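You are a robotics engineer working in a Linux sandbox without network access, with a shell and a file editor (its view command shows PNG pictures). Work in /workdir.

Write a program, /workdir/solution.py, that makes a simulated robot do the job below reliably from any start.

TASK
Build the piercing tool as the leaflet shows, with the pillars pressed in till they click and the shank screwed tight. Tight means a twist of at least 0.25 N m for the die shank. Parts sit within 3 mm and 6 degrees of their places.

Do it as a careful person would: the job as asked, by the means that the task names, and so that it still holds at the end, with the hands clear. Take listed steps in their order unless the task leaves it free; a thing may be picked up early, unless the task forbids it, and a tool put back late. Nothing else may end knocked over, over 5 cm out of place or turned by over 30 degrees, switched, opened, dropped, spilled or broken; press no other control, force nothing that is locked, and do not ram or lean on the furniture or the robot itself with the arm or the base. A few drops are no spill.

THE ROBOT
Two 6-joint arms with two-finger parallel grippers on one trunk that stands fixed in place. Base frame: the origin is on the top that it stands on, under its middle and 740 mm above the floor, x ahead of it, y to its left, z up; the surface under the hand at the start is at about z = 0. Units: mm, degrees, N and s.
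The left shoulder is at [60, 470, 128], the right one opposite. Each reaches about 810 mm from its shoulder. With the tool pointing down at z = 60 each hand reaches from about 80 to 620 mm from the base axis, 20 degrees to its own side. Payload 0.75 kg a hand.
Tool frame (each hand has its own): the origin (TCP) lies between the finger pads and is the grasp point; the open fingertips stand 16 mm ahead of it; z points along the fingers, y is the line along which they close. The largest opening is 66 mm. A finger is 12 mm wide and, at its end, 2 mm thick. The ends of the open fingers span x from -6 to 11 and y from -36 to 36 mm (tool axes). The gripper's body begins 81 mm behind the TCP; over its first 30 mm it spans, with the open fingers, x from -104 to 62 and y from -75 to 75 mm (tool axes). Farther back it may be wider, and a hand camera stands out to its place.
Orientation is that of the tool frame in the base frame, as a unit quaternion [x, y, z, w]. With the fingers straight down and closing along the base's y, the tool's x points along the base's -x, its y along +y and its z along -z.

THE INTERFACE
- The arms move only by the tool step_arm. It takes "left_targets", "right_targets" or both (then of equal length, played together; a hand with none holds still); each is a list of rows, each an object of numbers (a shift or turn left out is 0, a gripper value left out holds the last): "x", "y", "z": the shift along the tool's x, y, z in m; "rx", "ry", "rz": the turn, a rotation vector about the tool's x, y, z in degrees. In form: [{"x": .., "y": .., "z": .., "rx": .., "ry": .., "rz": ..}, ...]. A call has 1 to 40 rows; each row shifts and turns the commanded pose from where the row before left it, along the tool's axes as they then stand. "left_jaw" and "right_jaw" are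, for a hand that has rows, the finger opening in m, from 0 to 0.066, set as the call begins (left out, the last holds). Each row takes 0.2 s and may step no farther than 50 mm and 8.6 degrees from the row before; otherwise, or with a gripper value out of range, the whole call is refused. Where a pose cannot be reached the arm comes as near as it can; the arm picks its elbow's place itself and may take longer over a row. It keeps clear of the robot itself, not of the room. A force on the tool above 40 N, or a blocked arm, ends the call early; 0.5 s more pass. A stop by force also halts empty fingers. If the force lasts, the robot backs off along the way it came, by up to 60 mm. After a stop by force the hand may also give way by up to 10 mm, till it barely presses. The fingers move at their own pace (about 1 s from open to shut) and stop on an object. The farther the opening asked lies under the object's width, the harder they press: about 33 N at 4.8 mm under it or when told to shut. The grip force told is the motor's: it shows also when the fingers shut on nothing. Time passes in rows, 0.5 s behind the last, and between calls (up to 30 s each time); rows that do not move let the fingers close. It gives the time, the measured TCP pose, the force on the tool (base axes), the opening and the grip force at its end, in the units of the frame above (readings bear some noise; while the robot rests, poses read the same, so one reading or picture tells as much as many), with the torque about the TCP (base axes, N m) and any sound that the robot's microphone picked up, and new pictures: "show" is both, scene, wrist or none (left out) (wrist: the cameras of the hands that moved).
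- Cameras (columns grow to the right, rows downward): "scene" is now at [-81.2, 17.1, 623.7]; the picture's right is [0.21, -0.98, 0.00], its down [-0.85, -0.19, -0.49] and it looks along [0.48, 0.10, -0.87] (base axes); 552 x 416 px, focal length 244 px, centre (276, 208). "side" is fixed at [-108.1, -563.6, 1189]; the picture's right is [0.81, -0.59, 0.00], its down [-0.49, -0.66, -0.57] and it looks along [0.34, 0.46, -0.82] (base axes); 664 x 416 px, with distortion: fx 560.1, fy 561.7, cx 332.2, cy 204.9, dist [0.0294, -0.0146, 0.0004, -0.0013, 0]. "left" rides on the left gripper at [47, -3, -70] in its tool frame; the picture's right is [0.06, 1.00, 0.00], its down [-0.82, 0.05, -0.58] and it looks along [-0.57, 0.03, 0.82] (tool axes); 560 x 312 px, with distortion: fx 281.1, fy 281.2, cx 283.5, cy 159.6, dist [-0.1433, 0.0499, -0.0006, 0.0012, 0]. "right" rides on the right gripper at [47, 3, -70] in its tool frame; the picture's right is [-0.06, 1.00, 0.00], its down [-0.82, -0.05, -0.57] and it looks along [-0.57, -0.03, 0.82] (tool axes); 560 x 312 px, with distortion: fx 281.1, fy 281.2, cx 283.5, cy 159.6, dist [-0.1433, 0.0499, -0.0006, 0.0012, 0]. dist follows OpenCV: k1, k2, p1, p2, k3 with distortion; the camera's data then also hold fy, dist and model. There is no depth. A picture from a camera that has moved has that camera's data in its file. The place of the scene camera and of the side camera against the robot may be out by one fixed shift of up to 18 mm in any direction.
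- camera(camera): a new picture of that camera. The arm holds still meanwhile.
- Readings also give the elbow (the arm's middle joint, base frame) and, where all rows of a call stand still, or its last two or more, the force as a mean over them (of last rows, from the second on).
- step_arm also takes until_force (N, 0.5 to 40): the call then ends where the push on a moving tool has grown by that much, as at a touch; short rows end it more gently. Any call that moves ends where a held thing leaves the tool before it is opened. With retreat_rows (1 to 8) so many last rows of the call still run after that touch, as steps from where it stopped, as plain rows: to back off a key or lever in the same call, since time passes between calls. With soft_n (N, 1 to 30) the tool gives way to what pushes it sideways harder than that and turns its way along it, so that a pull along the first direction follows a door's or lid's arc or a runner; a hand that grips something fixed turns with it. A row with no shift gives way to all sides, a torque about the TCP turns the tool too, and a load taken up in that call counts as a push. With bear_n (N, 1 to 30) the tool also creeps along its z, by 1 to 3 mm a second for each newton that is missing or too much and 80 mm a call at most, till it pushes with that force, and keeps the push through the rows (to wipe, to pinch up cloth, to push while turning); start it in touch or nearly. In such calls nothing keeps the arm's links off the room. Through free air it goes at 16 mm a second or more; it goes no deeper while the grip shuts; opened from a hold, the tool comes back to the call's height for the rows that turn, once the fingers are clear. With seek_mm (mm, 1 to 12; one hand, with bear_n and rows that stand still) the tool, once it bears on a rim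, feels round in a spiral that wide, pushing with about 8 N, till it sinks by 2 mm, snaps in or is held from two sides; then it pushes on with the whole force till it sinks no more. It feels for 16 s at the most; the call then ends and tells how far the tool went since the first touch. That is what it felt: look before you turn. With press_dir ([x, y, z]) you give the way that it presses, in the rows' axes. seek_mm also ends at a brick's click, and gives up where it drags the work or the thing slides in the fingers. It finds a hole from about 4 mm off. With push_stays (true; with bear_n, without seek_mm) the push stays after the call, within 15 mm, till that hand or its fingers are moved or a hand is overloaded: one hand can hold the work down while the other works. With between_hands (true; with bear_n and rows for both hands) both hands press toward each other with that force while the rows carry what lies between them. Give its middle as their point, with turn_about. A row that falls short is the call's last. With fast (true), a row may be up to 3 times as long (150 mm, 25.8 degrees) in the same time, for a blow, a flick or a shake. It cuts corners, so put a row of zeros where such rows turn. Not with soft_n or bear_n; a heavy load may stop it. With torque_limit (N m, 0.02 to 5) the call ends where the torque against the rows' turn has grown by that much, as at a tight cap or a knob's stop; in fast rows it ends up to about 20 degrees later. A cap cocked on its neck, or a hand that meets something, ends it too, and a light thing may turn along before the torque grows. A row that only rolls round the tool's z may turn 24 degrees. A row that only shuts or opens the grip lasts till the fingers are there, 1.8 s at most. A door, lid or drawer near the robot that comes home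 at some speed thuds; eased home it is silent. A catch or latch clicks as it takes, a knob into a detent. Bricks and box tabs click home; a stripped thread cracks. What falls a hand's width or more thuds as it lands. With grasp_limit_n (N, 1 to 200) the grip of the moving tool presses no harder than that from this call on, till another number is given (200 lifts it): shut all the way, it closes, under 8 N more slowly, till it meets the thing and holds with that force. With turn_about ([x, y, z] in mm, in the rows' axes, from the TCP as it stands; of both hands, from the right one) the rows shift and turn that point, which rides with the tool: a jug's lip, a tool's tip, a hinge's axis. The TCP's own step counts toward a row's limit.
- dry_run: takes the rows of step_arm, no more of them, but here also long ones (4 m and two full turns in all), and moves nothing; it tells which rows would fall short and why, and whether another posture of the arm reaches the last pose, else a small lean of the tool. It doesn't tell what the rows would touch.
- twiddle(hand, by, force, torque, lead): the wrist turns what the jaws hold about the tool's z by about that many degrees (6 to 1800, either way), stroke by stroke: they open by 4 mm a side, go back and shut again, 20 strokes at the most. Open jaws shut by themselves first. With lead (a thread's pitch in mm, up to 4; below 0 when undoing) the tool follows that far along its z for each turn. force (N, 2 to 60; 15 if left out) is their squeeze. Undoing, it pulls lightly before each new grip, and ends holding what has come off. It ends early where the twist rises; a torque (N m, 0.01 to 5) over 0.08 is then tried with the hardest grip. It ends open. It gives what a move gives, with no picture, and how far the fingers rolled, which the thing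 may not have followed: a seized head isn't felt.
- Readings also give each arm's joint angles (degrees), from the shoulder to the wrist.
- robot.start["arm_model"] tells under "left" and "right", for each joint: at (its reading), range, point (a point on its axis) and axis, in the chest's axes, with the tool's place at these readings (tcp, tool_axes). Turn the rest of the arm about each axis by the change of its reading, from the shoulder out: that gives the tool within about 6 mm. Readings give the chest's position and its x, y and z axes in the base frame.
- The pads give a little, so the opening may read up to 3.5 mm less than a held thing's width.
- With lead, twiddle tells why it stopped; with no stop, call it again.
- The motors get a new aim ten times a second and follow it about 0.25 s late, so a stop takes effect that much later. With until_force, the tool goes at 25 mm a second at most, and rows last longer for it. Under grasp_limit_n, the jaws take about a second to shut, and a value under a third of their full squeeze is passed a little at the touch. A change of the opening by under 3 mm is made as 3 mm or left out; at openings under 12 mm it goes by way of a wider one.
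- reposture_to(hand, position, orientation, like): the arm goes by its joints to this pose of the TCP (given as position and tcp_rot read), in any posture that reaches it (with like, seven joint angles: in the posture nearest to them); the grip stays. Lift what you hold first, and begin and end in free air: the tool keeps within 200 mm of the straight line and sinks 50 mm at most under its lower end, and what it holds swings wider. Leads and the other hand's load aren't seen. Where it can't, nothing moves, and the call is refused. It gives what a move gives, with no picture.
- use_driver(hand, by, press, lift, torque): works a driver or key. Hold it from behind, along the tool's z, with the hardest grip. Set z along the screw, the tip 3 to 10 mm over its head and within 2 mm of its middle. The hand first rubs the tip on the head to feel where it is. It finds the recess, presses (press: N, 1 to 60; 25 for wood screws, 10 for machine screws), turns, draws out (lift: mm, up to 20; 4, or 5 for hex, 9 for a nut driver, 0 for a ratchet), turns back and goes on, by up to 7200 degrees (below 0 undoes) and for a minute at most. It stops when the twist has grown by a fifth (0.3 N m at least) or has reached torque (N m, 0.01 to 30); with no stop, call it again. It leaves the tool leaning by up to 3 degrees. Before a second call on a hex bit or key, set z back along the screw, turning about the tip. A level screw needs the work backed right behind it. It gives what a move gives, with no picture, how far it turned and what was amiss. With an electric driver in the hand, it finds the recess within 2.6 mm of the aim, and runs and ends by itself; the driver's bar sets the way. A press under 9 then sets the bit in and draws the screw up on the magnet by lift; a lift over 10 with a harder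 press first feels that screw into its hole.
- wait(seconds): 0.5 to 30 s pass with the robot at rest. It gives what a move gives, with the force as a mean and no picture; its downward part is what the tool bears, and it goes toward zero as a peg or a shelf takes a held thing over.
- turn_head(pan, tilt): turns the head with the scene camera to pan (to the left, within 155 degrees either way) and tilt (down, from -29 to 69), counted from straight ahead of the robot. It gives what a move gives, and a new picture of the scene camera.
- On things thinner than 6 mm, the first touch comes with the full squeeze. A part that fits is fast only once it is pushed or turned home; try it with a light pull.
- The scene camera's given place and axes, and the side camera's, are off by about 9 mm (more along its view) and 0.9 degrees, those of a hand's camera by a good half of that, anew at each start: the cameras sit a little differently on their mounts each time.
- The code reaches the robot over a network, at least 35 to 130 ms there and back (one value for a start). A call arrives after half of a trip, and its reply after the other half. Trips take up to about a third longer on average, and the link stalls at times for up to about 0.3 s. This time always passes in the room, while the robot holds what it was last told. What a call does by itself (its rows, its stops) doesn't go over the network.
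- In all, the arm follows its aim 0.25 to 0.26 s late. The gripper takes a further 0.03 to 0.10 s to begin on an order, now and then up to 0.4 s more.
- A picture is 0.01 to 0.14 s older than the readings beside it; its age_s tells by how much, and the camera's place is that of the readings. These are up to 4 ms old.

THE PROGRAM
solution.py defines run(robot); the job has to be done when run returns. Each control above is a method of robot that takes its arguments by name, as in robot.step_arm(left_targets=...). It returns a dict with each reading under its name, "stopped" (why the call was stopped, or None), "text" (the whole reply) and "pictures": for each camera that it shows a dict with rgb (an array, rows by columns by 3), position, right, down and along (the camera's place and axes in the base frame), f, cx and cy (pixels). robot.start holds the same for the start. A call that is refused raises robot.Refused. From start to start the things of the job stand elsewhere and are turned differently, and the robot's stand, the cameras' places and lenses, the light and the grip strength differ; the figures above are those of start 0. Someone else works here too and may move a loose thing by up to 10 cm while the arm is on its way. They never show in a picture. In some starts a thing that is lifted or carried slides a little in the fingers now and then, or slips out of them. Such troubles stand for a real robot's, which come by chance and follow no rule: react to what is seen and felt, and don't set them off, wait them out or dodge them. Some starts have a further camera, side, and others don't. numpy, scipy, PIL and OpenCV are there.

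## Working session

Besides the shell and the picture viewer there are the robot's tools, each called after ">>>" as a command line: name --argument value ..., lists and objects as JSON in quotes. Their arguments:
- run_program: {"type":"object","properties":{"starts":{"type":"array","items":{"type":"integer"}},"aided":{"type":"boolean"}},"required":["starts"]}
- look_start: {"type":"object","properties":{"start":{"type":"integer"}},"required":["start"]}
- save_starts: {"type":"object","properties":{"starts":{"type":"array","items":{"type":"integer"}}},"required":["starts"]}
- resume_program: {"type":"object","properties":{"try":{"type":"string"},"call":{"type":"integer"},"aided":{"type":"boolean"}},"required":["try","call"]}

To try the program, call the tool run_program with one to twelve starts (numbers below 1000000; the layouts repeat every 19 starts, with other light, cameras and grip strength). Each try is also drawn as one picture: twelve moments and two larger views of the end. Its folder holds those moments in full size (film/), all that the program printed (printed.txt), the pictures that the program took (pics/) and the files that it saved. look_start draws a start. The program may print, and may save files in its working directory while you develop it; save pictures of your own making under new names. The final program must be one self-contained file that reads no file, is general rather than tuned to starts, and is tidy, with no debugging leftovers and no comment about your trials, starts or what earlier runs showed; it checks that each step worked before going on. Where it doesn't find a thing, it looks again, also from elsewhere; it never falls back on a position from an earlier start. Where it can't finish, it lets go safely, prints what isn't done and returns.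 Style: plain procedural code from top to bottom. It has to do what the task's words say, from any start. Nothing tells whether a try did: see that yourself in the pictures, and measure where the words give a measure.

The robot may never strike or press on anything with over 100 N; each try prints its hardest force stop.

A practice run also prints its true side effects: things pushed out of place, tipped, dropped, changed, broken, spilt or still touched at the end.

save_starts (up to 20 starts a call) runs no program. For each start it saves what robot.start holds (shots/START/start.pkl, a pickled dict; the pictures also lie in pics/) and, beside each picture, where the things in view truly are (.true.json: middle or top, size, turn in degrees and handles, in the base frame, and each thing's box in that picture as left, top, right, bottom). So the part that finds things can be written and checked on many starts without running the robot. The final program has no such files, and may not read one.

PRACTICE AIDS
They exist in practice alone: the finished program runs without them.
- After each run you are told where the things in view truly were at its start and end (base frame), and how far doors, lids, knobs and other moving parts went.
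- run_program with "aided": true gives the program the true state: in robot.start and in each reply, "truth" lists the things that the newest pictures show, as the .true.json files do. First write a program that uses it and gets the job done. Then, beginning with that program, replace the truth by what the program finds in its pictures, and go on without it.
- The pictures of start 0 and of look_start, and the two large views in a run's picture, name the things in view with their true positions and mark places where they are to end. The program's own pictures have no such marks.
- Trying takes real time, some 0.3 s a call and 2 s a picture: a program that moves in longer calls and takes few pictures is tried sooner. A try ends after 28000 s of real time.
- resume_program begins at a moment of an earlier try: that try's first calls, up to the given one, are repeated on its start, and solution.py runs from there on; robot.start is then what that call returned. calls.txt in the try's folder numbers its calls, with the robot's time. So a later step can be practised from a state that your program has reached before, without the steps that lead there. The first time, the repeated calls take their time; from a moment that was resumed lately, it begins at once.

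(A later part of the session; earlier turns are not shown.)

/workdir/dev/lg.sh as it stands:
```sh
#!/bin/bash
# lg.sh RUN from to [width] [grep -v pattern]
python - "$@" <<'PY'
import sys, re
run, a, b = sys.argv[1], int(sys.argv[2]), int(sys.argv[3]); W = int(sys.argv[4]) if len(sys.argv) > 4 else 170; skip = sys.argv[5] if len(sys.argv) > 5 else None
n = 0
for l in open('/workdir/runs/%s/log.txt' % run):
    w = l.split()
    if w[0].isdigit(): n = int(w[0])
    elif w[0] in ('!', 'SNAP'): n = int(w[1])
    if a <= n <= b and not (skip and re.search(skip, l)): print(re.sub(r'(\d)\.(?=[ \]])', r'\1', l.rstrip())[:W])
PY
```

```bash
cd /workdir; grep -h "^seat plate" runs/023_*/log.txt | cut -c1-110 | awk 'NR<=24'; dev/lg.sh 023_start117 728 860 140 "LOOK" | awk 'NR>12' | cut -d' ' -f1,3- | head -100
```

```text
seat plate [-0.46 0.08 80.18] err [-0.1 0.9 0.2] z 79 tilt 0/0.5 yaw 0.0/0.2
seat plate [-0.58 0.02 78.75] err [0.1 0.7 0.7] z 77 tilt 1/1.2 yaw 0.0/0.2
seat plate [-0.61 0.02 73.98] err [-0.1 0.5 1.] z 69 tilt 3/2.7 yaw 0.0/0.1
seat plate [-0.23 -0.1 73.46] err [0.3 0.4 0.4] z 69 tilt 3/2.6 yaw -1.0/-0.3
seat plate [-0.2 -0.16 73.16] err [0.4 0.3 0.1] z 69 tilt 3/2.4 yaw -1.0/-0.3
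seat plate [-0.24 -0.22 73.02] err [0.4 0.3 1.] z 69 tilt 2/2.3 yaw 0.0/-0.3
seat plate [-0.31 -0.12 72.7] err [0.4 0.3 0.7] z 69 tilt 2/2.1 yaw 0.0/0.0
seat plate [-0.43 -0.18 72.46] err [0.3 0.2 0.4] z 69 tilt 2/2.1 yaw 0.0/0.1
seat plate [-0.46 -0.23 72.3] err [0.3 0.2 0.3] z 69 tilt 2/2.0 yaw 0.0/0.1
seat plate [-0.01 -0.19 72.14] err [-0.1 0.5 1.1] z 69 tilt 2/1.9 yaw 0.0/-0.1
seat plate [0.03 -0.29 72.] err [-0. 0.5 1.] z 69 tilt 2/1.7 yaw 0.0/-0.0
seat plate [-0.02 -0.35 71.9] err [-0.1 0.4 0.9] z 69 tilt 2/1.6 yaw 0.0/-0.1
seat plate [-0.38 0.04 71.6] err [0.6 0.3 0.6] z 69 tilt 2/1.6 yaw 0.0/0.2
seat plate [-0.44 -0.05 71.34] err [0.5 0.2 0.3] z 69 tilt 1/1.5 yaw 0.0/0.2
seat plate [-0.48 -0.06 71.23] err [0.5 0.2 0.2] z 69 tilt 1/1.4 yaw 0.0/0.2
seat plate [-0.47 -0.19 70.99] err [-0.3 0.5 1.] z 69 tilt 1/1.1 yaw 0.0/0.3
seat plate [-0.51 -0.28 70.73] err [-0.3 0.5 0.7] z 69 tilt 1/1.1 yaw 0.0/0.3
seat plate [-0.5 -0.31 70.67] err [-0.3 0.4 0.7] z 69 tilt 1/1.1 yaw 0.0/0.3
seat plate [-0.22 0.07 70.34] err [0. 0.9 0.3] z 69 tilt 1/0.7 yaw 0.0/0.2
seat plate [-0.28 0.06 70.] err [0. 1. 1.] z 69 tilt 1/0.3 yaw 0.0/0.2
seat plate [-0.43 -0.18 79.05] err [-0.5 -0.3 1.] z 78 tilt 0/0.4 yaw 0.0/-0.2
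seat plate [-0.67 -0.17 73.99] err [0.2 -0.1 1.] z 69 tilt 3/3.1 yaw 0.0/-0.3
seat plate [-0.71 -0.28 70.06] err [-0.4 0.5 1.1] z 69 tilt 0/0.5 yaw 0.0/-0.2
seat plate [-0.25 -0.22 69.77] err [-0.2 -0.3 0.8] z 69 tilt 0/0.2 yaw 0.0/0.1
742 n5 miss [0.4 -0.1 -3] F [1 0 -11] w 49.8 push -1.0 foot [-0 -0.3 111.1] err [-0 -0.4 1.1] z 109 tilt 1/0.4 yaw 0.0/0.1
743 n2 miss [0.3 -0 -2.5] F [1 1 -10] w 49.8 push -1.0 foot [-0 -0.3 111.6] err [-0 -0.4 0.6] z 110 tilt 1/0.4 yaw 0.0/0.1
744 n10 miss [0.6 -1 -0.4] F [2 -0 -8] w 49.8 push -2.0 foot [-1.1 0.2 113.7] err [-2 -0.1 0.7] z 111 tilt 1/0.6 yaw 1.0/0.6
746 n3 miss [-0.2 0.7 -2] F [-0 0 -10] w 49.8 foot [0.7 -0.3 116] err [1.7 -0.1 0] z 116 tilt 0/0.1 yaw 0.0/0.0
748 n7 miss [0.4 -0.2 0.3] F [1 1 -5] w 49.8 foot [-0.4 -0.3 93.6] err [-0.4 -0.3 0.6] z 93 tilt 0/0.2 yaw 0.0/0.0
750 n4 miss [0.3 0.1 -0] F [0 -0 -4] w 49.8 foot [-0.1 -0.3 89.3] err [-0.1 -0.2 0.3] z 88 tilt 1/0.2 yaw 0.0/0.1
751 n4 miss [0.3 0.1 -0.1] F [1 -0 -4] w 49.8 push 0.0 foot [-0.1 -0.3 84.2] err [-0 -0.2 0.2] z 83 tilt 1/0.4 yaw 0.0/0.1
752 n2 miss [0.2 0.1 -0.4] F [3 -1 -4] w 49.8 push 1.0 foot [-0.1 -0.2 81.3] err [0 -0.1 0.3] z 80 tilt 1/0.6 yaw 0.0/0.2
753 n2 miss [0.1 -0.3 -0.3] F [2 -0 -4] w 49.8 push 1.0 foot [-0.3 0.1 79] err [-0.2 0.2 0] z 78 tilt 1/0.5 yaw 0.0/0.2
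threaded
755 n3 miss [0.4 0.2 0.2] F [-0 1 -4] w 49.8 push 1.0 foot [-0.2 -0.4 74.9] err [1 -0.2 -0.1] z 72 tilt 2/0.7 yaw 0.0/0.2
756 n3 miss [0.5 0.1 3.4] F [-1 1 8] w 49.8 push 1.0 foot [-0.3 -0.5 74.3] err [1 -1.3 0.3] z 71 tilt 2/0.7 yaw 0.0/0.2
757 n3 miss [0.6 0.2 3.9] F [-2 0 11] w 49.8 push 1.0 foot [-0.3 -0.5 74.2] err [0 -1.5 0.2] z 71 tilt 2/0.7 yaw 0.0/0.2
758 n10 miss [0.5 -0.1 1.4] F [0 0 5] w 49.8 push 2.5 foot [-0.4 -0.4 74.1] err [-0.2 -0.3 0.1] z 71 tilt 2/0.6 yaw 0.0/0.2
759 n10 miss [0.4 -0.2 1.5] F [1 0 4] w 49.8 push 2.5 foot [-0.4 -0.3 74.1] err [-0.3 -0.1 0.1] z 70 tilt 2/0.7 yaw 0.0/0.2
761 n10 miss [-0.1 0.3 1.6] F [-2 1 2] w 49.8 push 4.0 foot [0.1 -0.1 74] err [1.4 0.2 0] z 71 tilt 2/1.1 yaw 0.0/0.3
762 n10 miss [-0 0 1.5] F [-2 1 1] w 49.8 push 4.0 foot [-0.1 -0 74] err [1.1 0.3 0] z 71 tilt 2/0.8 yaw 0.0/0.4
764 n10 miss [-0.3 -0 1.4] F [-1 1 3] w 49.8 push 6.0 foot [-0 0.2 73.8] err [1.2 0.5 -0.2] z 70 tilt 2/1.1 yaw 0.0/0.4
766 n10 miss [-0.3 0.1 1.4] F [-0 2 7] w 49.8 push 8.0 foot [-0 0.1 74] err [1.3 0.4 -0] z 70 tilt 2/1.3 yaw 0.0/0.2
768 n3 miss [0 -0.1 0.1] F [-1 -0 -9] w 49.8 push -1.0 foot [-0.2 -0 77.6] err [0 0.1 -0.4] z 76 tilt 1/0.8 yaw 0.0/0.1
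770 n2 miss [0.3 -0.2 0.6] F [-3 1 -6] w 49.8 foot [-0.4 -0.1 76.5] err [-0.3 -0 -0.5] z 76 tilt 1/0.6 yaw 0.0/0.1
771 n3 miss [-0 -0.3 1.5] F [1 -0 3] w 49.8 push 1.0 foot [-0.3 0.2 74] err [0.8 0.5 0] z 70 tilt 2/0.7 yaw 0.0/0.0
772 n3 miss [-0 -0.3 3.9] F [0 -1 7] w 49.8 push 1.0 foot [-0.3 0.2 73.9] err [0.8 0.5 -0.1] z 70 tilt 2/0.7 yaw 0.0/0.0
773 n10 miss [0.2 -0.3 1.5] F [-1 -1 5] w 49.8 push 2.5 foot [-0.4 -0.1 73.9] err [0.8 0.3 -0.1] z 70 tilt 2/0.9 yaw 0.0/0.0
774 n10 miss [0 -0.3 1.5] F [-3 2 0] w 49.8 push 2.5 foot [-0.3 0 73.9] err [0.8 0.4 -0.1] z 70 tilt 2/0.8 yaw 0.0/0.1
776 n10 miss [-0.1 -0.2 1.5] F [-4 1 4] w 49.8 push 4.0 foot [-0.3 0.2 74] err [1 0.5 -0] z 70 tilt 2/1.1 yaw 0.0/-0.0
777 n10 miss [0 -0.4 1.5] F [-3 0 3] w 49.8 push 4.0 foot [-0.4 0.1 74] err [0.8 0.4 -0] z 70 tilt 2/0.9 yaw 0.0/0.1
779 n10 miss [-0.1 -0.3 1.5] F [-1 1 5] w 49.8 push 6.0 foot [-0.4 0.2 73.9] err [0.9 0.5 -0.1] z 70 tilt 2/1.2 yaw 0.0/0.2
781 n10 miss [-0.1 -0.2 1.5] F [-0 1 9] w 49.8 push 8.0 foot [-0.3 0.1 73.8] err [1 0.5 -0.2] z 70 tilt 3/1.4 yaw 0.0/0.2
783 n3 miss [0 -0.6 -0.4] F [-2 0 -10] w 49.8 push -1.0 foot [-0.4 0.2 77] err [-0.4 0.4 0] z 76 tilt 1/0.7 yaw 0.0/-0.3
785 n2 miss [0.1 -0.4 1.1] F [-3 -0 -6] w 49.8 foot [-0.5 0.1 77] err [-0.3 0.3 -0] z 76 tilt 1/0.9 yaw 0.0/-0.3
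786 n3 miss [0.4 0 2] F [-4 -0 -2] w 49.8 push 1.0 foot [-0.2 -0.3 75] err [-0.1 -0.2 -0] z 72 tilt 2/0.5 yaw 0.0/-0.2
787 n3 miss [0.3 0.1 3.2] F [2 -2 8] w 49.8 push 1.0 foot [-0.2 -0.4 74.2] err [-0 -0.2 0.2] z 70 tilt 2/0.7 yaw 0.0/-0.3
788 n3 miss [0.3 0.1 3.9] F [1 -2 11] w 49.8 push 1.0 foot [-0.2 -0.4 74.1] err [1 -0.1 0.1] z 70 tilt 2/0.7 yaw 0.0/-0.3
789 n10 miss [-0.1 0.1 1.5] F [2 -2 7] w 49.8 push 2.5 foot [0.1 -0.1 74.1] err [1.2 0.2 0.1] z 70 tilt 2/0.7 yaw 0.0/-0.3
790 n10 miss [0.1 0.1 1.6] F [-3 -1 2] w 49.8 push 2.5 foot [0 -0.3 74.2] err [1.1 0.1 0.2] z 70 tilt 2/0.7 yaw 0.0/-0.3
792 n10 miss [-0.3 0.2 1.5] F [-3 1 3] w 49.8 push 4.0 foot [0.2 0 74] err [1.4 0.3 -0] z 70 tilt 2/0.9 yaw 0.0/-0.2
793 n10 miss [-0.1 -0 1.5] F [-2 -1 4] w 49.8 push 4.0 foot [-0.1 -0 74] err [1.1 0.3 -0] z 70 tilt 2/0.9 yaw 0.0/-0.2
795 n10 miss [-0.1 0.1 1.6] F [-3 2 7] w 49.8 push 6.0 foot [-0.1 -0.1 73.8] err [1.2 0.2 -0.2] z 70 tilt 2/1.2 yaw 0.0/-0.1
797 n10 miss [-0.1 -0.1 1.5] F [-1 2 10] w 49.8 push 8.0 foot [-0.2 0.1 73.7] err [1.1 0.4 -0.3] z 70 tilt 2/1.2 yaw 0.0/0.2
799 n3 miss [0.3 -0.4 -1.3] F [-3 -2 -11] w 49.8 push -1.0 foot [-0.5 -0.1 75.9] err [-0.4 0.1 -0.1] z 74 tilt 2/0.9 yaw 0.0/-0.3
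800 n2 miss [0.3 -0.4 -0.8] F [-2 -2 -10] w 49.8 push -1.0 foot [-0.4 -0.1 76.4] err [-0.4 0.1 0.4] z 75 tilt 1/0.8 yaw 0.0/-0.3
802 n2 miss [1 -0.9 0.5] F [-3 -2 -5] w 49.8 foot [-0.5 -0.2 76.1] err [-0.4 -0 0.1] z 75 tilt 1/0.8 yaw 0.0/-0.3
803 n3 miss [-0.1 0.2 1.5] F [0 -3 3] w 49.8 push 1.0 foot [0.2 -0.2 73.6] err [1.3 0.1 -0.4] z 70 tilt 2/0.5 yaw 0.0/-0.4
804 n3 miss [-0 0.3 4] F [1 -3 7] w 49.8 push 1.0 foot [0.3 -0.3 73.6] err [1.3 0 -0.4] z 70 tilt 2/0.5 yaw 0.0/-0.4
805 n10 miss [-0.1 0.2 1.5] F [-2 -2 4] w 49.8 push 2.5 foot [0.2 -0.2 73.6] err [1.3 0.1 -0.4] z 70 tilt 2/0.7 yaw 0.0/-0.4
806 n10 miss [-0 0.3 1.5] F [-4 -2 0] w 49.8 push 2.5 foot [0.3 -0.3 73.6] err [1.3 0 -0.4] z 70 tilt 2/0.5 yaw 0.0/-0.4
808 n10 miss [-0.1 0.3 1.5] F [-3 -1 4] w 49.8 push 4.0 foot [0.2 -0.3 73.7] err [1.4 0.1 -0.3] z 70 tilt 2/1.1 yaw 0.0/-0.5
809 n10 miss [0.1 0.3 1.6] F [-4 0 4] w 49.8 push 4.0 foot [0.1 -0.4 73.8] err [1.2 -0.1 -0.2] z 70 tilt 2/0.7 yaw 0.0/-0.4
811 n10 miss [0 0.3 1.5] F [-4 1 6] w 49.8 push 6.0 foot [-0.1 -0.3 73.6] err [1.2 -0 -0.4] z 70 tilt 2/1.2 yaw 0.0/-0.2
813 n10 miss [0.2 -0.1 1.5] F [-2 1 11] w 49.8 push 8.0 foot [-0.5 -0.1 73.5] err [0.9 0.2 -0.5] z 70 tilt 2/1.3 yaw 0.0/-0.0
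815 n3 miss [0.6 -0.2 -0.2] F [-3 -1 -11] w 49.8 push -1.0 foot [-0.6 -0.5 76.9] err [-0.5 -0.2 -0.1] z 76 tilt 1/0.9 yaw 0.0/-0.4
817 n2 miss [0.7 0.8 1.2] F [-2 -1 -6] w 49.8 foot [-0.5 -0.5 76.8] err [-0.4 -0.2 -0.2] z 76 tilt 1/1.0 yaw 0.0/-0.3
818 n3 miss [0.4 0 1.3] F [-1 -1 -3] w 49.8 push 1.0 foot [-0.2 -0.4 74.1] err [0.8 -0.1 0.1] z 71 tilt 2/0.7 yaw 0.0/-0.2
819 n3 miss [0.3 0.3 3.4] F [1 -3 6] w 49.8 push 1.0 foot [0 -0.5 73.5] err [1 -0.2 -0.5] z 70 tilt 2/0.7 yaw 0.0/-0.3
820 n3 miss [0.2 0.3 4] F [1 -2 7] w 49.8 push 1.0 foot [0.1 -0.5 73.5] err [0.9 -0.2 -0.5] z 70 tilt 2/0.8 yaw 0.0/-0.3
821 n10 miss [0.1 0.3 1.5] F [-5 -1 -0] w 49.8 push 2.5 foot [0.1 -0.4 73.5] err [1 -0 -0.5] z 70 tilt 2/0.8 yaw 0.0/-0.3
822 n10 miss [0.3 0.3 1.5] F [-4 -2 1] w 49.8 push 2.5 foot [0 -0.6 73.5] err [0.9 -0.3 -0.5] z 70 tilt 2/0.6 yaw 0.0/-0.3
824 n10 miss [0.3 0.3 1.5] F [-4 1 5] w 49.8 push 4.0 foot [-0.2 -0.5 73.3] err [1 -0.2 -0.8] z 70 tilt 2/0.9 yaw 0.0/-0.4
825 n10 miss [0.5 0.1 1.4] F [-3 -0 3] w 49.8 push 4.0 foot [-0.3 -0.6 73.2] err [0.8 -0.2 -0.8] z 70 tilt 2/0.7 yaw 0.0/-0.5
827 n10 miss [0.6 0.3 1.6] F [-4 1 6] w 49.8 push 6.0 foot [-0.5 -0.7 73.4] err [0.8 -0.4 -0.6] z 70 tilt 2/1.2 yaw 0.0/-0.0
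829 n10 miss [0.5 0.2 1.5] F [-1 1 12] w 49.8 push 8.0 foot [-0.5 -0.4 73.3] err [0.9 -0.2 -0.7] z 70 tilt 2/1.3 yaw 0.0/0.0
831 n3 miss [0.7 0 -0.2] F [-4 -1 -10] w 49.8 push -1.0 foot [-0.4 -0.6 76.6] err [-0.5 -0.4 -0.4] z 76 tilt 1/0.8 yaw 0.0/-0.4
833 n2 miss [-0.1 -0.5 1.1] F [-6 -3 -5] w 49.8 foot [-0.5 -0.5 76.4] err [-0.5 -0.3 0.4] z 75 tilt 1/0.7 yaw 0.0/-0.5
834 n3 miss [0.1 0.1 1.3] F [2 -2 0] w 49.8 push 1.0 foot [0 -0.3 73.7] err [1.1 -0 -0.3] z 70 tilt 2/0.7 yaw 0.0/-0.6
835 n3 miss [0.2 0.1 4] F [-4 -3 2] w 49.8 push 1.0 foot [-0 -0.4 73.7] err [1 -0 -0.3] z 70 tilt 2/0.7 yaw 0.0/-0.6
836 n10 miss [0.1 0.1 1.5] F [-6 -2 2] w 49.8 push 2.5 foot [-0 -0.3 73.7] err [1 -0 -0.3] z 70 tilt 2/0.6 yaw 0.0/-0.5
837 n10 miss [0.4 0.2 1.5] F [-6 -2 1] w 49.8 push 2.5 foot [-0.1 -0.6 73.7] err [0.9 -1.2 -0.3] z 70 tilt 2/0.6 yaw 0.0/-0.5
839 n10 miss [0.1 -0 1.5] F [-4 1 4] w 49.8 push 4.0 foot [-0.1 -0.2 73.5] err [1 0.1 -0.5] z 70 tilt 2/0.9 yaw 0.0/-0.5
840 n10 miss [0.2 0 1.4] F [-4 -1 3] w 49.8 push 4.0 foot [-0.1 -0.2 73.5] err [0.9 0.1 -0.5] z 70 tilt 2/0.6 yaw 0.0/-0.3
842 n10 miss [0.1 0.1 1.5] F [-0 0 8] w 49.8 push 6.0 foot [-0.2 -0.1 73.3] err [1.1 0.1 -0.7] z 70 tilt 2/1.0 yaw 0.0/-0.2
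844 n10 miss [0 0 1.6] F [-3 2 11] w 49.8 push 8.0 foot [-0.1 -0.1 73.4] err [0.1 0.1 -0.6] z 70 tilt 2/0.9 yaw 0.0/-0.1
846 n3 miss [0.4 -0.1 -1.1] F [-4 -2 -10] w 49.8 push -1.0 foot [-0.1 -0.4 75.9] err [-0.3 -0.1 -0.1] z 74 tilt 1/0.9 yaw 0.0/-0.6
848 n2 miss [1.1 -0.2 0.6] F [-2 -3 -6] w 49.8 foot [-0.1 -0.4 76] err [-0.1 -0.2 -0] z 74 tilt 1/0.7 yaw 0.0/-0.6
849 n3 miss [0.6 0.1 2.4] F [-3 -1 -3] w 49.8 push 1.0 foot [-0.3 -0.6 74.4] err [-0.4 -0.5 0.4] z 71 tilt 2/0.6 yaw 0.0/-0.5
850 n3 miss [0 0.4 3.3] F [3 -2 4] w 49.8 push 1.0 foot [0.3 -0.5 73.7] err [1.2 -0.1 -0.3] z 70 tilt 2/0.7 yaw 0.0/-0.4
851 n3 miss [0.1 0.4 3.9] F [-5 -3 2] w 49.8 push 1.0 foot [0.3 -0.5 73.6] err [1.1 -0.1 -0.4] z 70 tilt 2/0.9 yaw 0.0/-0.4
852 n10 miss [0.1 0.4 1.4] F [-4 -2 2] w 49.8 push 2.5 foot [0.3 -0.5 73.6] err [1.1 -0.1 -0.4] z 70 tilt 2/0.9 yaw 0.0/-0.4
854 n7 [324 169 120] miss [-0.5 -0.6 -1] F [-5 1 -0] w 58.8
855 n27 [275 205 135] miss [0.9 -1.8 2.2] F [3 -0 0] w 65.8
857 n34 [331 266 134] miss [-0.4 1.8 -1.3] F [1 -0 1] w 65.8
seat [0.15 -0.12 74.09] err [1.8 -0 1.1] z 70 tilt 2/2.3 yaw 0.0/-0.2
859 n22 [327 169 121] miss [-1.1 -0.9 0] F [-0 0 1] w 29.7
```

```bash
cd /workdir; ls; ls src dev; wc -l src/*.py; cat dev/build.sh
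```

```text
__pycache__
dev
pics
runs
shots
solution.py
src
src_bak1
start0
v
dev:
build.sh
e1.py
ed.py
f1.py
f2.py
geo.py
h1.py
h2.py
h3.py
h4.py
h5.py
h6.py
h7.py
held
kin.py
lg.sh
lib0.py
m1.pkl
m1.py
m2.pkl
m2.py
m3.py
mont.py
p1.py
p2.py
p3.py
p4.py
plot.py
replay.py
s1.py
s2.py
s3.py
s4.py
s5.py
seq.py
sum.py
t.py
vis0.py
y1.py

src:
a_base.py
b_see.py
c_move.py
d_find.py
d_plan.py
e_hands.py
f_job.py
t1.py
t2.py
t3.py
t4.py
z_dbg.py
  362 src/a_base.py
  320 src/b_see.py
  198 src/c_move.py
  214 src/d_find.py
  201 src/d_plan.py
  338 src/e_hands.py
  219 src/f_job.py
   12 src/t1.py
   20 src/t2.py
   15 src/t3.py
    2 src/t4.py
  105 src/z_dbg.py
 2006 total
#!/bin/bash
# usage: build.sh files...   (names in src without .py)
cd /workdir/src; for f in "$@"; do cat $f.py; done > /workdir/solution.py; python -m py_compile /workdir/solution.py
```

```bash
cd /workdir; cat src/a_base.py
```

```text
"""Builds the piercing tool with two soft, loosely calibrated arms.

Every hand picture is matched against edge models of the parts. One Kalman
filter turns these matches into the parts' poses and the arms' own errors.
Lengths are in mm and angles in degrees; poses are 4 x 4 matrices.
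"""
import cv2
import numpy as np
from scipy import ndimage
from scipy.spatial.transform import Rotation

X, Y, Z = 0, 1, 2
BOTH = (1, -1)


class Record:
    """A plain bundle of named values."""

    def __init__(self, **values):
        self.__dict__.update(values)


class Trouble(Exception):
    """A step did not work out."""


world = Record()


# ---------------------------------------------------------------- poses

def shift(x=0.0, y=0.0, z=0.0):
    pose = np.zeros(np.broadcast(x, y, z).shape + (4, 4)) + np.eye(4)
    pose[..., X, 3], pose[..., Y, 3], pose[..., Z, 3] = x, y, z
    return pose


def about(axis, degrees):
    angle = np.radians(degrees)
    i, j = (axis + 1) % 3, (axis + 2) % 3
    pose = np.zeros(np.shape(angle) + (4, 4)) + np.eye(4)
    pose[..., i, i] = pose[..., j, j] = np.cos(angle)
    pose[..., j, i], pose[..., i, j] = np.sin(angle), -np.sin(angle)
    return pose


def twist(step):
    """The pose for a shift followed by a rotation vector."""
    pose = shift(*step[:3])
    pose[:3, :3] = cv2.Rodrigues(np.radians(np.array(step[3:], float)))[0]
    return pose


def between(a, b):
    """The twist, in the axes of pose a, that leads to pose b."""
    pose = inverse(a) @ b
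    return np.r_[pose[:3, 3], Rotation.from_matrix(pose[:3, :3]).as_rotvec(degrees=True)]


def inverse(pose):
    return np.linalg.inv(pose)


def carry(pose, points):
    return np.asarray(points) @ np.swapaxes(pose[..., :3, :3], -1, -2) + pose[..., None, :3, 3]


def adjoint(pose):
    """Restates a small twist of a frame in the axes in which `pose` gives it."""
    turn, place = pose[:3, :3], pose[:3, 3]
    lever = np.radians(np.cross(place, turn.T).T)
    return np.block([[turn, lever], [np.zeros((3, 3)), turn]])


def upright(pose):
    return shift(*pose[:3, 3]) @ about(Z, heading(pose))


def length(vectors):
    return np.linalg.norm(vectors, axis=-1)


def heading(pose):
    return np.degrees(np.arctan2(pose[..., Y, X], pose[..., X, X]))


def lean(pose):
    return np.degrees(np.arccos(np.clip(pose[..., Z, Z], -1, 1)))


# ---------------------------------------------------------------- the parts

def slab(half_x, half_y, low, high, corner=0.0):
    return Record(round=False, half=np.array([half_x, half_y]),
                  low=low, high=high, corner=corner)


def rod(radius, low, high, top_bevel=0.0, foot_bevel=0.0):
    return Record(round=True, radius=radius, low=low, high=high,
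                  top_bevel=top_bevel, foot_bevel=foot_bevel)


def pair(x, y, radius, z):
    return [(side * x, side * y, radius, z) for side in BOTH]


def kind(solids, holes, hue, width=0.0, tips=0.0, mass=0.0, swing=0, end=(0, 0)):
    """The fingers grip `width` and end `tips` above the foot.

    Where the part binds, it is freed by a twist by `swing` or by a push at either `end`.
    """
    return Record(solids=solids, holes=holes, hue=np.array(hue, np.float32), width=width, tips=tips,
                  mass=mass, swing=swing, end=np.array(end), height=max(solid.high for solid in solids),
                  round=all(solid.round for solid in solids),
                  radius=max(s.radius if s.round else length(s.half) for s in solids))


# Hues are log(red / green) and log(blue / green), counted from the table's.
STEEL, DULL, WOOD, BLUE = (-0.11, 0.21), (-0.09, 0.17), (0.11, -0.09), (-0.33, 0.54)
GREEN, BRONZE, GOLD = (-0.4, -0.16), (0.2, -0.44), (0.11, -0.47)

KINDS = {
    'shoe': kind([slab(92, 42, 0, 24, 8)], pair(64, 0, 9.3, 24) + pair(32, 12, 5.3, 24), STEEL),
    'rack': kind([slab(68, 42, 0, 22, 4)],
                 [(x, side * 23, radius, 22) for side in BOTH
                  for x, radius in ((0, 6.0), (48, 10.0), (-48, 4.7))], WOOD),
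    'dowel': kind([rod(5, 0, 50, 1.2, 1.2)], [], DULL, 10, 29, 0.03, 45),
    'block': kind([slab(42, 25, 0, 16, 3)], pair(15, 0, 8.4, 16) + pair(32, 12, 5.5, 16),
                  STEEL, 50, 3, 0.45, end=(30, -8)),
    'button': kind([rod(8, 0, 22, 1.3, 1.3)], [(0, 0, 4.3, 22)], DULL, 16, 15.5, 0.03, 45),
    'bridge': kind([slab(42, 25, 8, 16.5, 3)],
                   pair(15, 0, 4.6, 16.5) + pair(32, 12, 5.4, 16.5), BLUE, 50, 3, 0.25, end=(30, -8)),
    'pillar': kind([rod(9, 0, 100, 2.9, 1.5)], [], DULL, 18, 42, 0.2, 15),
    'spring': kind([rod(15.2, 0, 40)], [(0, 0, 9.5, 40)], GREEN, 30, 16, 0.04, 15),
    'bush': kind([rod(16, 0, 4.2), rod(12.3, 4.2, 23, 1.2)], [(0, 0, 9.4, 23)], BRONZE, 25, 7, 0.05, 15),
    'plate': kind([slab(83, 25, 0, 12, 5), rod(5, 12, 34, 1)],
                  pair(64, 0, 13.1, 12) + pair(15, 0, 4.45, 12), STEEL, 50, 2, 0.5, end=(38, 0)),
    'punch': kind([rod(3.9, 0, 30), rod(6.4, 30, 38)], [], GOLD, 13, 31, 0.02, 15),
    'shank': kind([rod(22.5, 0, 8), rod(13, 8, 42, 2)], [], STEEL, 45, 1.5, 0.2),
}
PARTS = (['shoe', 'rack', 'plate', 'block', 'bridge', 'shank']
         + 2 * ['spring'] + 2 * ['bush'] + 2 * ['button'] + 2 * ['punch'] + 2 * ['pillar'] + 2 * ['dowel'])


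# ---------------------------------------------------------------- the arms

UPPER_ARM, FOREARM, HAND = 305.85, 300.0, 199.7
GRIP_POINT = np.array([3.5, 0, 11])
LOWEST = np.array([-170, -85, 15, -100, 15, -168])
HIGHEST = np.array([170, 78, 150, 100, 120, 168])
STIFFNESS = np.array([43, 265, 227, 10.4, 37, 10.4])   # N m per radian

# An arm's errors: joint zeros, mounting, tool, a part that varies from place
# to place, sag under its own weight, and the lengths of its two long links.
ZERO, BASE, TOOL, LOCAL, FLEX, LINK = (slice(*ends) for ends in (
    (0, 6), (6, 12), (12, 18), (18, 24), (24, 27), (27, 29)))
ARM_DOUBT = np.array([1.2, 1.2, 1.2, 3, 1.5, 1.5] + [4] * 3 + [0.5] * 3 + [0.8] * 3 + [0.3] * 3
                     + [0.6] * 3 + [0.15, 0.15, 0.4] + [0.6, 2, 2] + [2, 2])


def forward(angles, links=(0, 0)):
    """The hand's pose from the shoulder. Elbow angles count from straight."""
    waist, shoulder, elbow, roll, pitch, spin = np.moveaxis(angles, -1, 0)
    return (about(Z, waist) @ about(Y, shoulder) @ shift(z=UPPER_ARM + links[0])
            @ about(Y, elbow) @ shift(z=FOREARM + links[1])
            @ about(Z, roll) @ about(Y, pitch) @ about(Z, spin) @ shift(z=HAND))


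def backward(pose, links=(0, 0)):
    """Joint angles for a pose from the shoulder; too far off, the elbow is straight."""
    upper, fore = UPPER_ARM + links[0], FOREARM + links[1]
    x, y, z = np.moveaxis(pose[..., :3, 3] - HAND * pose[..., :3, Z], -1, 0)
    elbow = np.arccos(np.clip((x * x + y * y + z * z - upper ** 2 - fore ** 2)
                              / (2 * upper * fore), -1, 1))
    shoulder = (np.arctan2(np.hypot(x, y), z)
                - np.arctan2(fore * np.sin(elbow), upper + fore * np.cos(elbow)))
    waist = np.arctan2(y, x)
    wrist = about(Y, -np.degrees(shoulder + elbow)) @ about(Z, -np.degrees(waist)) @ pose
    return np.degrees(np.stack([waist, shoulder, elbow,
                                np.arctan2(wrist[..., Y, Z], wrist[..., X, Z]),
                                np.arccos(np.clip(wrist[..., Z, Z], -1, 1)),
                                np.arctan2(wrist[..., Z, Y], -wrist[..., Z, X])], -1))


def weights(angles, load=0.0):
    """The weight of the arm and its load as a moment on each joint, in kg m."""
    _, shoulder, elbow, roll, pitch, _ = np.radians(np.moveaxis(angles, -1, 0))
    fore = shoulder + elbow
    hand = (0.072 + 0.21 * load) * (np.sin(fore) * np.cos(pitch)
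                                    + np.cos(fore) * np.sin(pitch) * np.cos(roll))
    on_elbow = (0.375 + 0.3 * load) * np.sin(fore) + hand
    on_shoulder = (0.667 + 0.306 * load) * np.sin(shoulder) + on_elbow
    none = 0 * hand
    return np.stack([none, on_shoulder, on_elbow, none, hand, none], -1)


def sag(errors, angles, load):
    flex = np.zeros(6)
    flex[[1, 2, 4]] = errors[FLEX]
    return errors[ZERO] + flex * weights(angles, load)


def hand_pose(arm, angles=None, errors=None):
    """Where the hand truly is at these readings of the motors."""
    angles = arm.angles if angles is None else angles
    errors = arm.errors if errors is None else errors
    true = angles
    for _ in range(3):
        true = angles + sag(errors, true, arm.load)
    return (arm.shoulder @ twist(errors[BASE]) @ forward(true, errors[LINK])
            @ twist(errors[TOOL] + errors[LOCAL]))


def angles_for(arm, poses):
    """The readings of the motors at which the hand truly has these poses."""
    errors = arm.errors
    true = backward(inverse(arm.shoulder @ twist(errors[BASE])) @ poses
                    @ inverse(twist(errors[TOOL] + errors[LOCAL])), errors[LINK])
    return true - sag(errors, true, arm.load)


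def within_reach(angles, spare=0.0):
    return ((angles > LOWEST + spare) & (angles < HIGHEST - spare)).all(-1)


# ---------------------------------------------------------------- the filter

def set_up(robot):
    world.robot = robot
    world.random = np.random.default_rng(0)
    world.arms, world.parts, world.sounds, world.room = [], [], [], None
    world.failures = (Trouble, robot.Refused)
    size = len(ARM_DOUBT)
    for number, name in enumerate(('left', 'right')):
        world.arms.append(Record(
            name=name, side=BOTH[number], shoulder=shift(60, 470 * BOTH[number], 128),
            slot=np.arange(size) + number * size, errors=np.zeros(size), last_look=None,
            table_hue=None, held=None, load=0.0, play=np.zeros((6, 2)),
            play_doubt=np.tile(np.diag([0.06, 0.01]), (6, 1, 1))))
    for number, name in enumerate(PARTS):
        world.parts.append(Record(
            name=name, kind=KINDS[name], slot=np.arange(6) + 2 * size + 6 * number,
            pose=None, on=None, place=None, fit=None, misses=0, last_seen=None))
    world.shoe, world.rack = world.parts[:2]
    world.doubt = np.diag(np.r_[ARM_DOUBT, ARM_DOUBT, np.ones(6 * len(PARTS))] ** 2)
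    for name, x in (('dowel', 0), ('pillar', 48)):
        for part, side in zip(named(name), BOTH):
            put(part, world.rack, shift(x, side * 23, 6), [0.6, 0.6, 0.2, 1, 1, 0.1])
    take_in(robot.start)
    for arm in world.arms:
        reading = arm.shoulder @ forward(arm.angles)
        arm.camera = inverse(reading) @ camera_pose(robot.start['pictures'][arm.name])


def take_in(reply):
    world.reply = reply
    world.sounds += reply.get('heard', '').replace(',', ' ').split()
    for arm in world.arms:
        pose = shift(*reply[arm.name + '_position'])
        pose[:3, :3] = Rotation.from_quat(reply[arm.name + '_tcp_rot']).as_matrix()
        arm.angles = backward(inverse(arm.shoulder) @ pose)
        arm.opening = reply[arm.name + '_grip_width']
        arm.force = np.array(reply.get(arm.name + '_mean force', reply[arm.name + '_wrist_force']))
        arm.torque = np.array(reply[arm.name + '_moment'])


def pose_of(thing):
    """The pose of a part or a hand in the base frame; None stands for the table."""
    if thing is None:
        return np.eye(4)
    return hand_pose(thing) if thing in world.arms else pose_of(thing.on) @ thing.pose


def slope_of(thing):
    """How the filter's state moves a part or a hand, as a twist in its own axes."""
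    slope = np.zeros((6, len(world.doubt)))
    if thing in world.arms:
        pose = hand_pose(thing)
        for index, step in zip(thing.slot, 0.01 * np.eye(len(thing.slot))):
            slope[:, index] = between(pose, hand_pose(thing, errors=thing.errors + step)) / 0.01
    elif thing is not None:
        slope = adjoint(inverse(thing.pose)) @ slope_of(thing.on)
        slope[:, thing.slot] += np.eye(6)
    return slope


def is_known(thing):
    return thing not in world.parts or thing.pose is not None and is_known(thing.on)


def placed_parts():
    return [part for part in world.parts if is_known(part)]


def named(name):
    return [part for part in world.parts if part.name == name]


def on_tool(thing):
    return thing is world.shoe or thing in world.parts and on_tool(thing.on)


def put(part, on, pose, doubt):
    """Forgets what was known of a part and gives it a new pose on its carrier."""
    part.on, part.pose, part.misses = on, pose, 0
    world.doubt[part.slot] = world.doubt[:, part.slot] = 0
    loosen(part, doubt)


def loosen(part, doubt):
    world.doubt[part.slot, part.slot] += np.square(doubt)


def lay(part, pose, doubt):
    """Notes that a part stands upright on the table."""
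    put(part, None, shift(*pose[:2, 3]) @ about(Z, heading(pose)),
        [doubt, doubt, 0.05, 0.03, 0.03, 0.1 if part.kind.round else doubt])


def slip_spread(part, pivot, slide):
    """The covariance of a held part that turns between the pads and slides down along them."""
    turns = (adjoint(inverse(part.pose) @ shift(*GRIP_POINT))
             * [slide / 4, 0.05, slide / 4, pivot / 6, pivot, pivot / 6])
    return turns @ turns.T + np.diag([0, 0, slide ** 2, 0, 0, 0])


def may_have_slipped(part, pivot, slide):
    world.doubt[np.ix_(part.slot, part.slot)] += slip_spread(part, pivot, slide)


def hand_over(part, carrier):
    """From now on the part moves with another carrier; it stays where it is."""
    pose = inverse(pose_of(carrier)) @ pose_of(part)
    change = np.eye(len(world.doubt))
    change[part.slot] = slope_of(part) - adjoint(inverse(pose)) @ slope_of(carrier)
    world.doubt = change @ world.doubt @ change.T
    part.on, part.pose = carrier, pose


def learn(slope, before, found, after):
    """Takes in that a twist with covariance `before` was `found` with covariance `after`."""
    gain = np.linalg.solve(before, slope @ world.doubt).T
    step = gain @ found
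    world.doubt -= gain @ (before - after) @ gain.T
    world.doubt = (world.doubt + world.doubt.T) / 2
    for arm in world.arms:
        arm.errors = arm.errors + step[arm.slot]
    for part in placed_parts():
        part.pose = part.pose @ twist(step[part.slot])


def forget_local_error(arm):
    """An arm's local error fades with the way that it has gone."""
    if arm.last_look is not None:
        way = length((arm.angles - arm.last_look) / [25, 25, 40, 50, 50, 90])
        keep, slot = np.exp(-way), arm.slot[LOCAL]
        arm.errors[LOCAL] *= keep
        world.doubt[slot] *= keep
        world.doubt[:, slot] *= keep
        world.doubt[slot, slot] += (1 - keep ** 2) * ARM_DOUBT[LOCAL] ** 2
    arm.last_look = arm.angles
```

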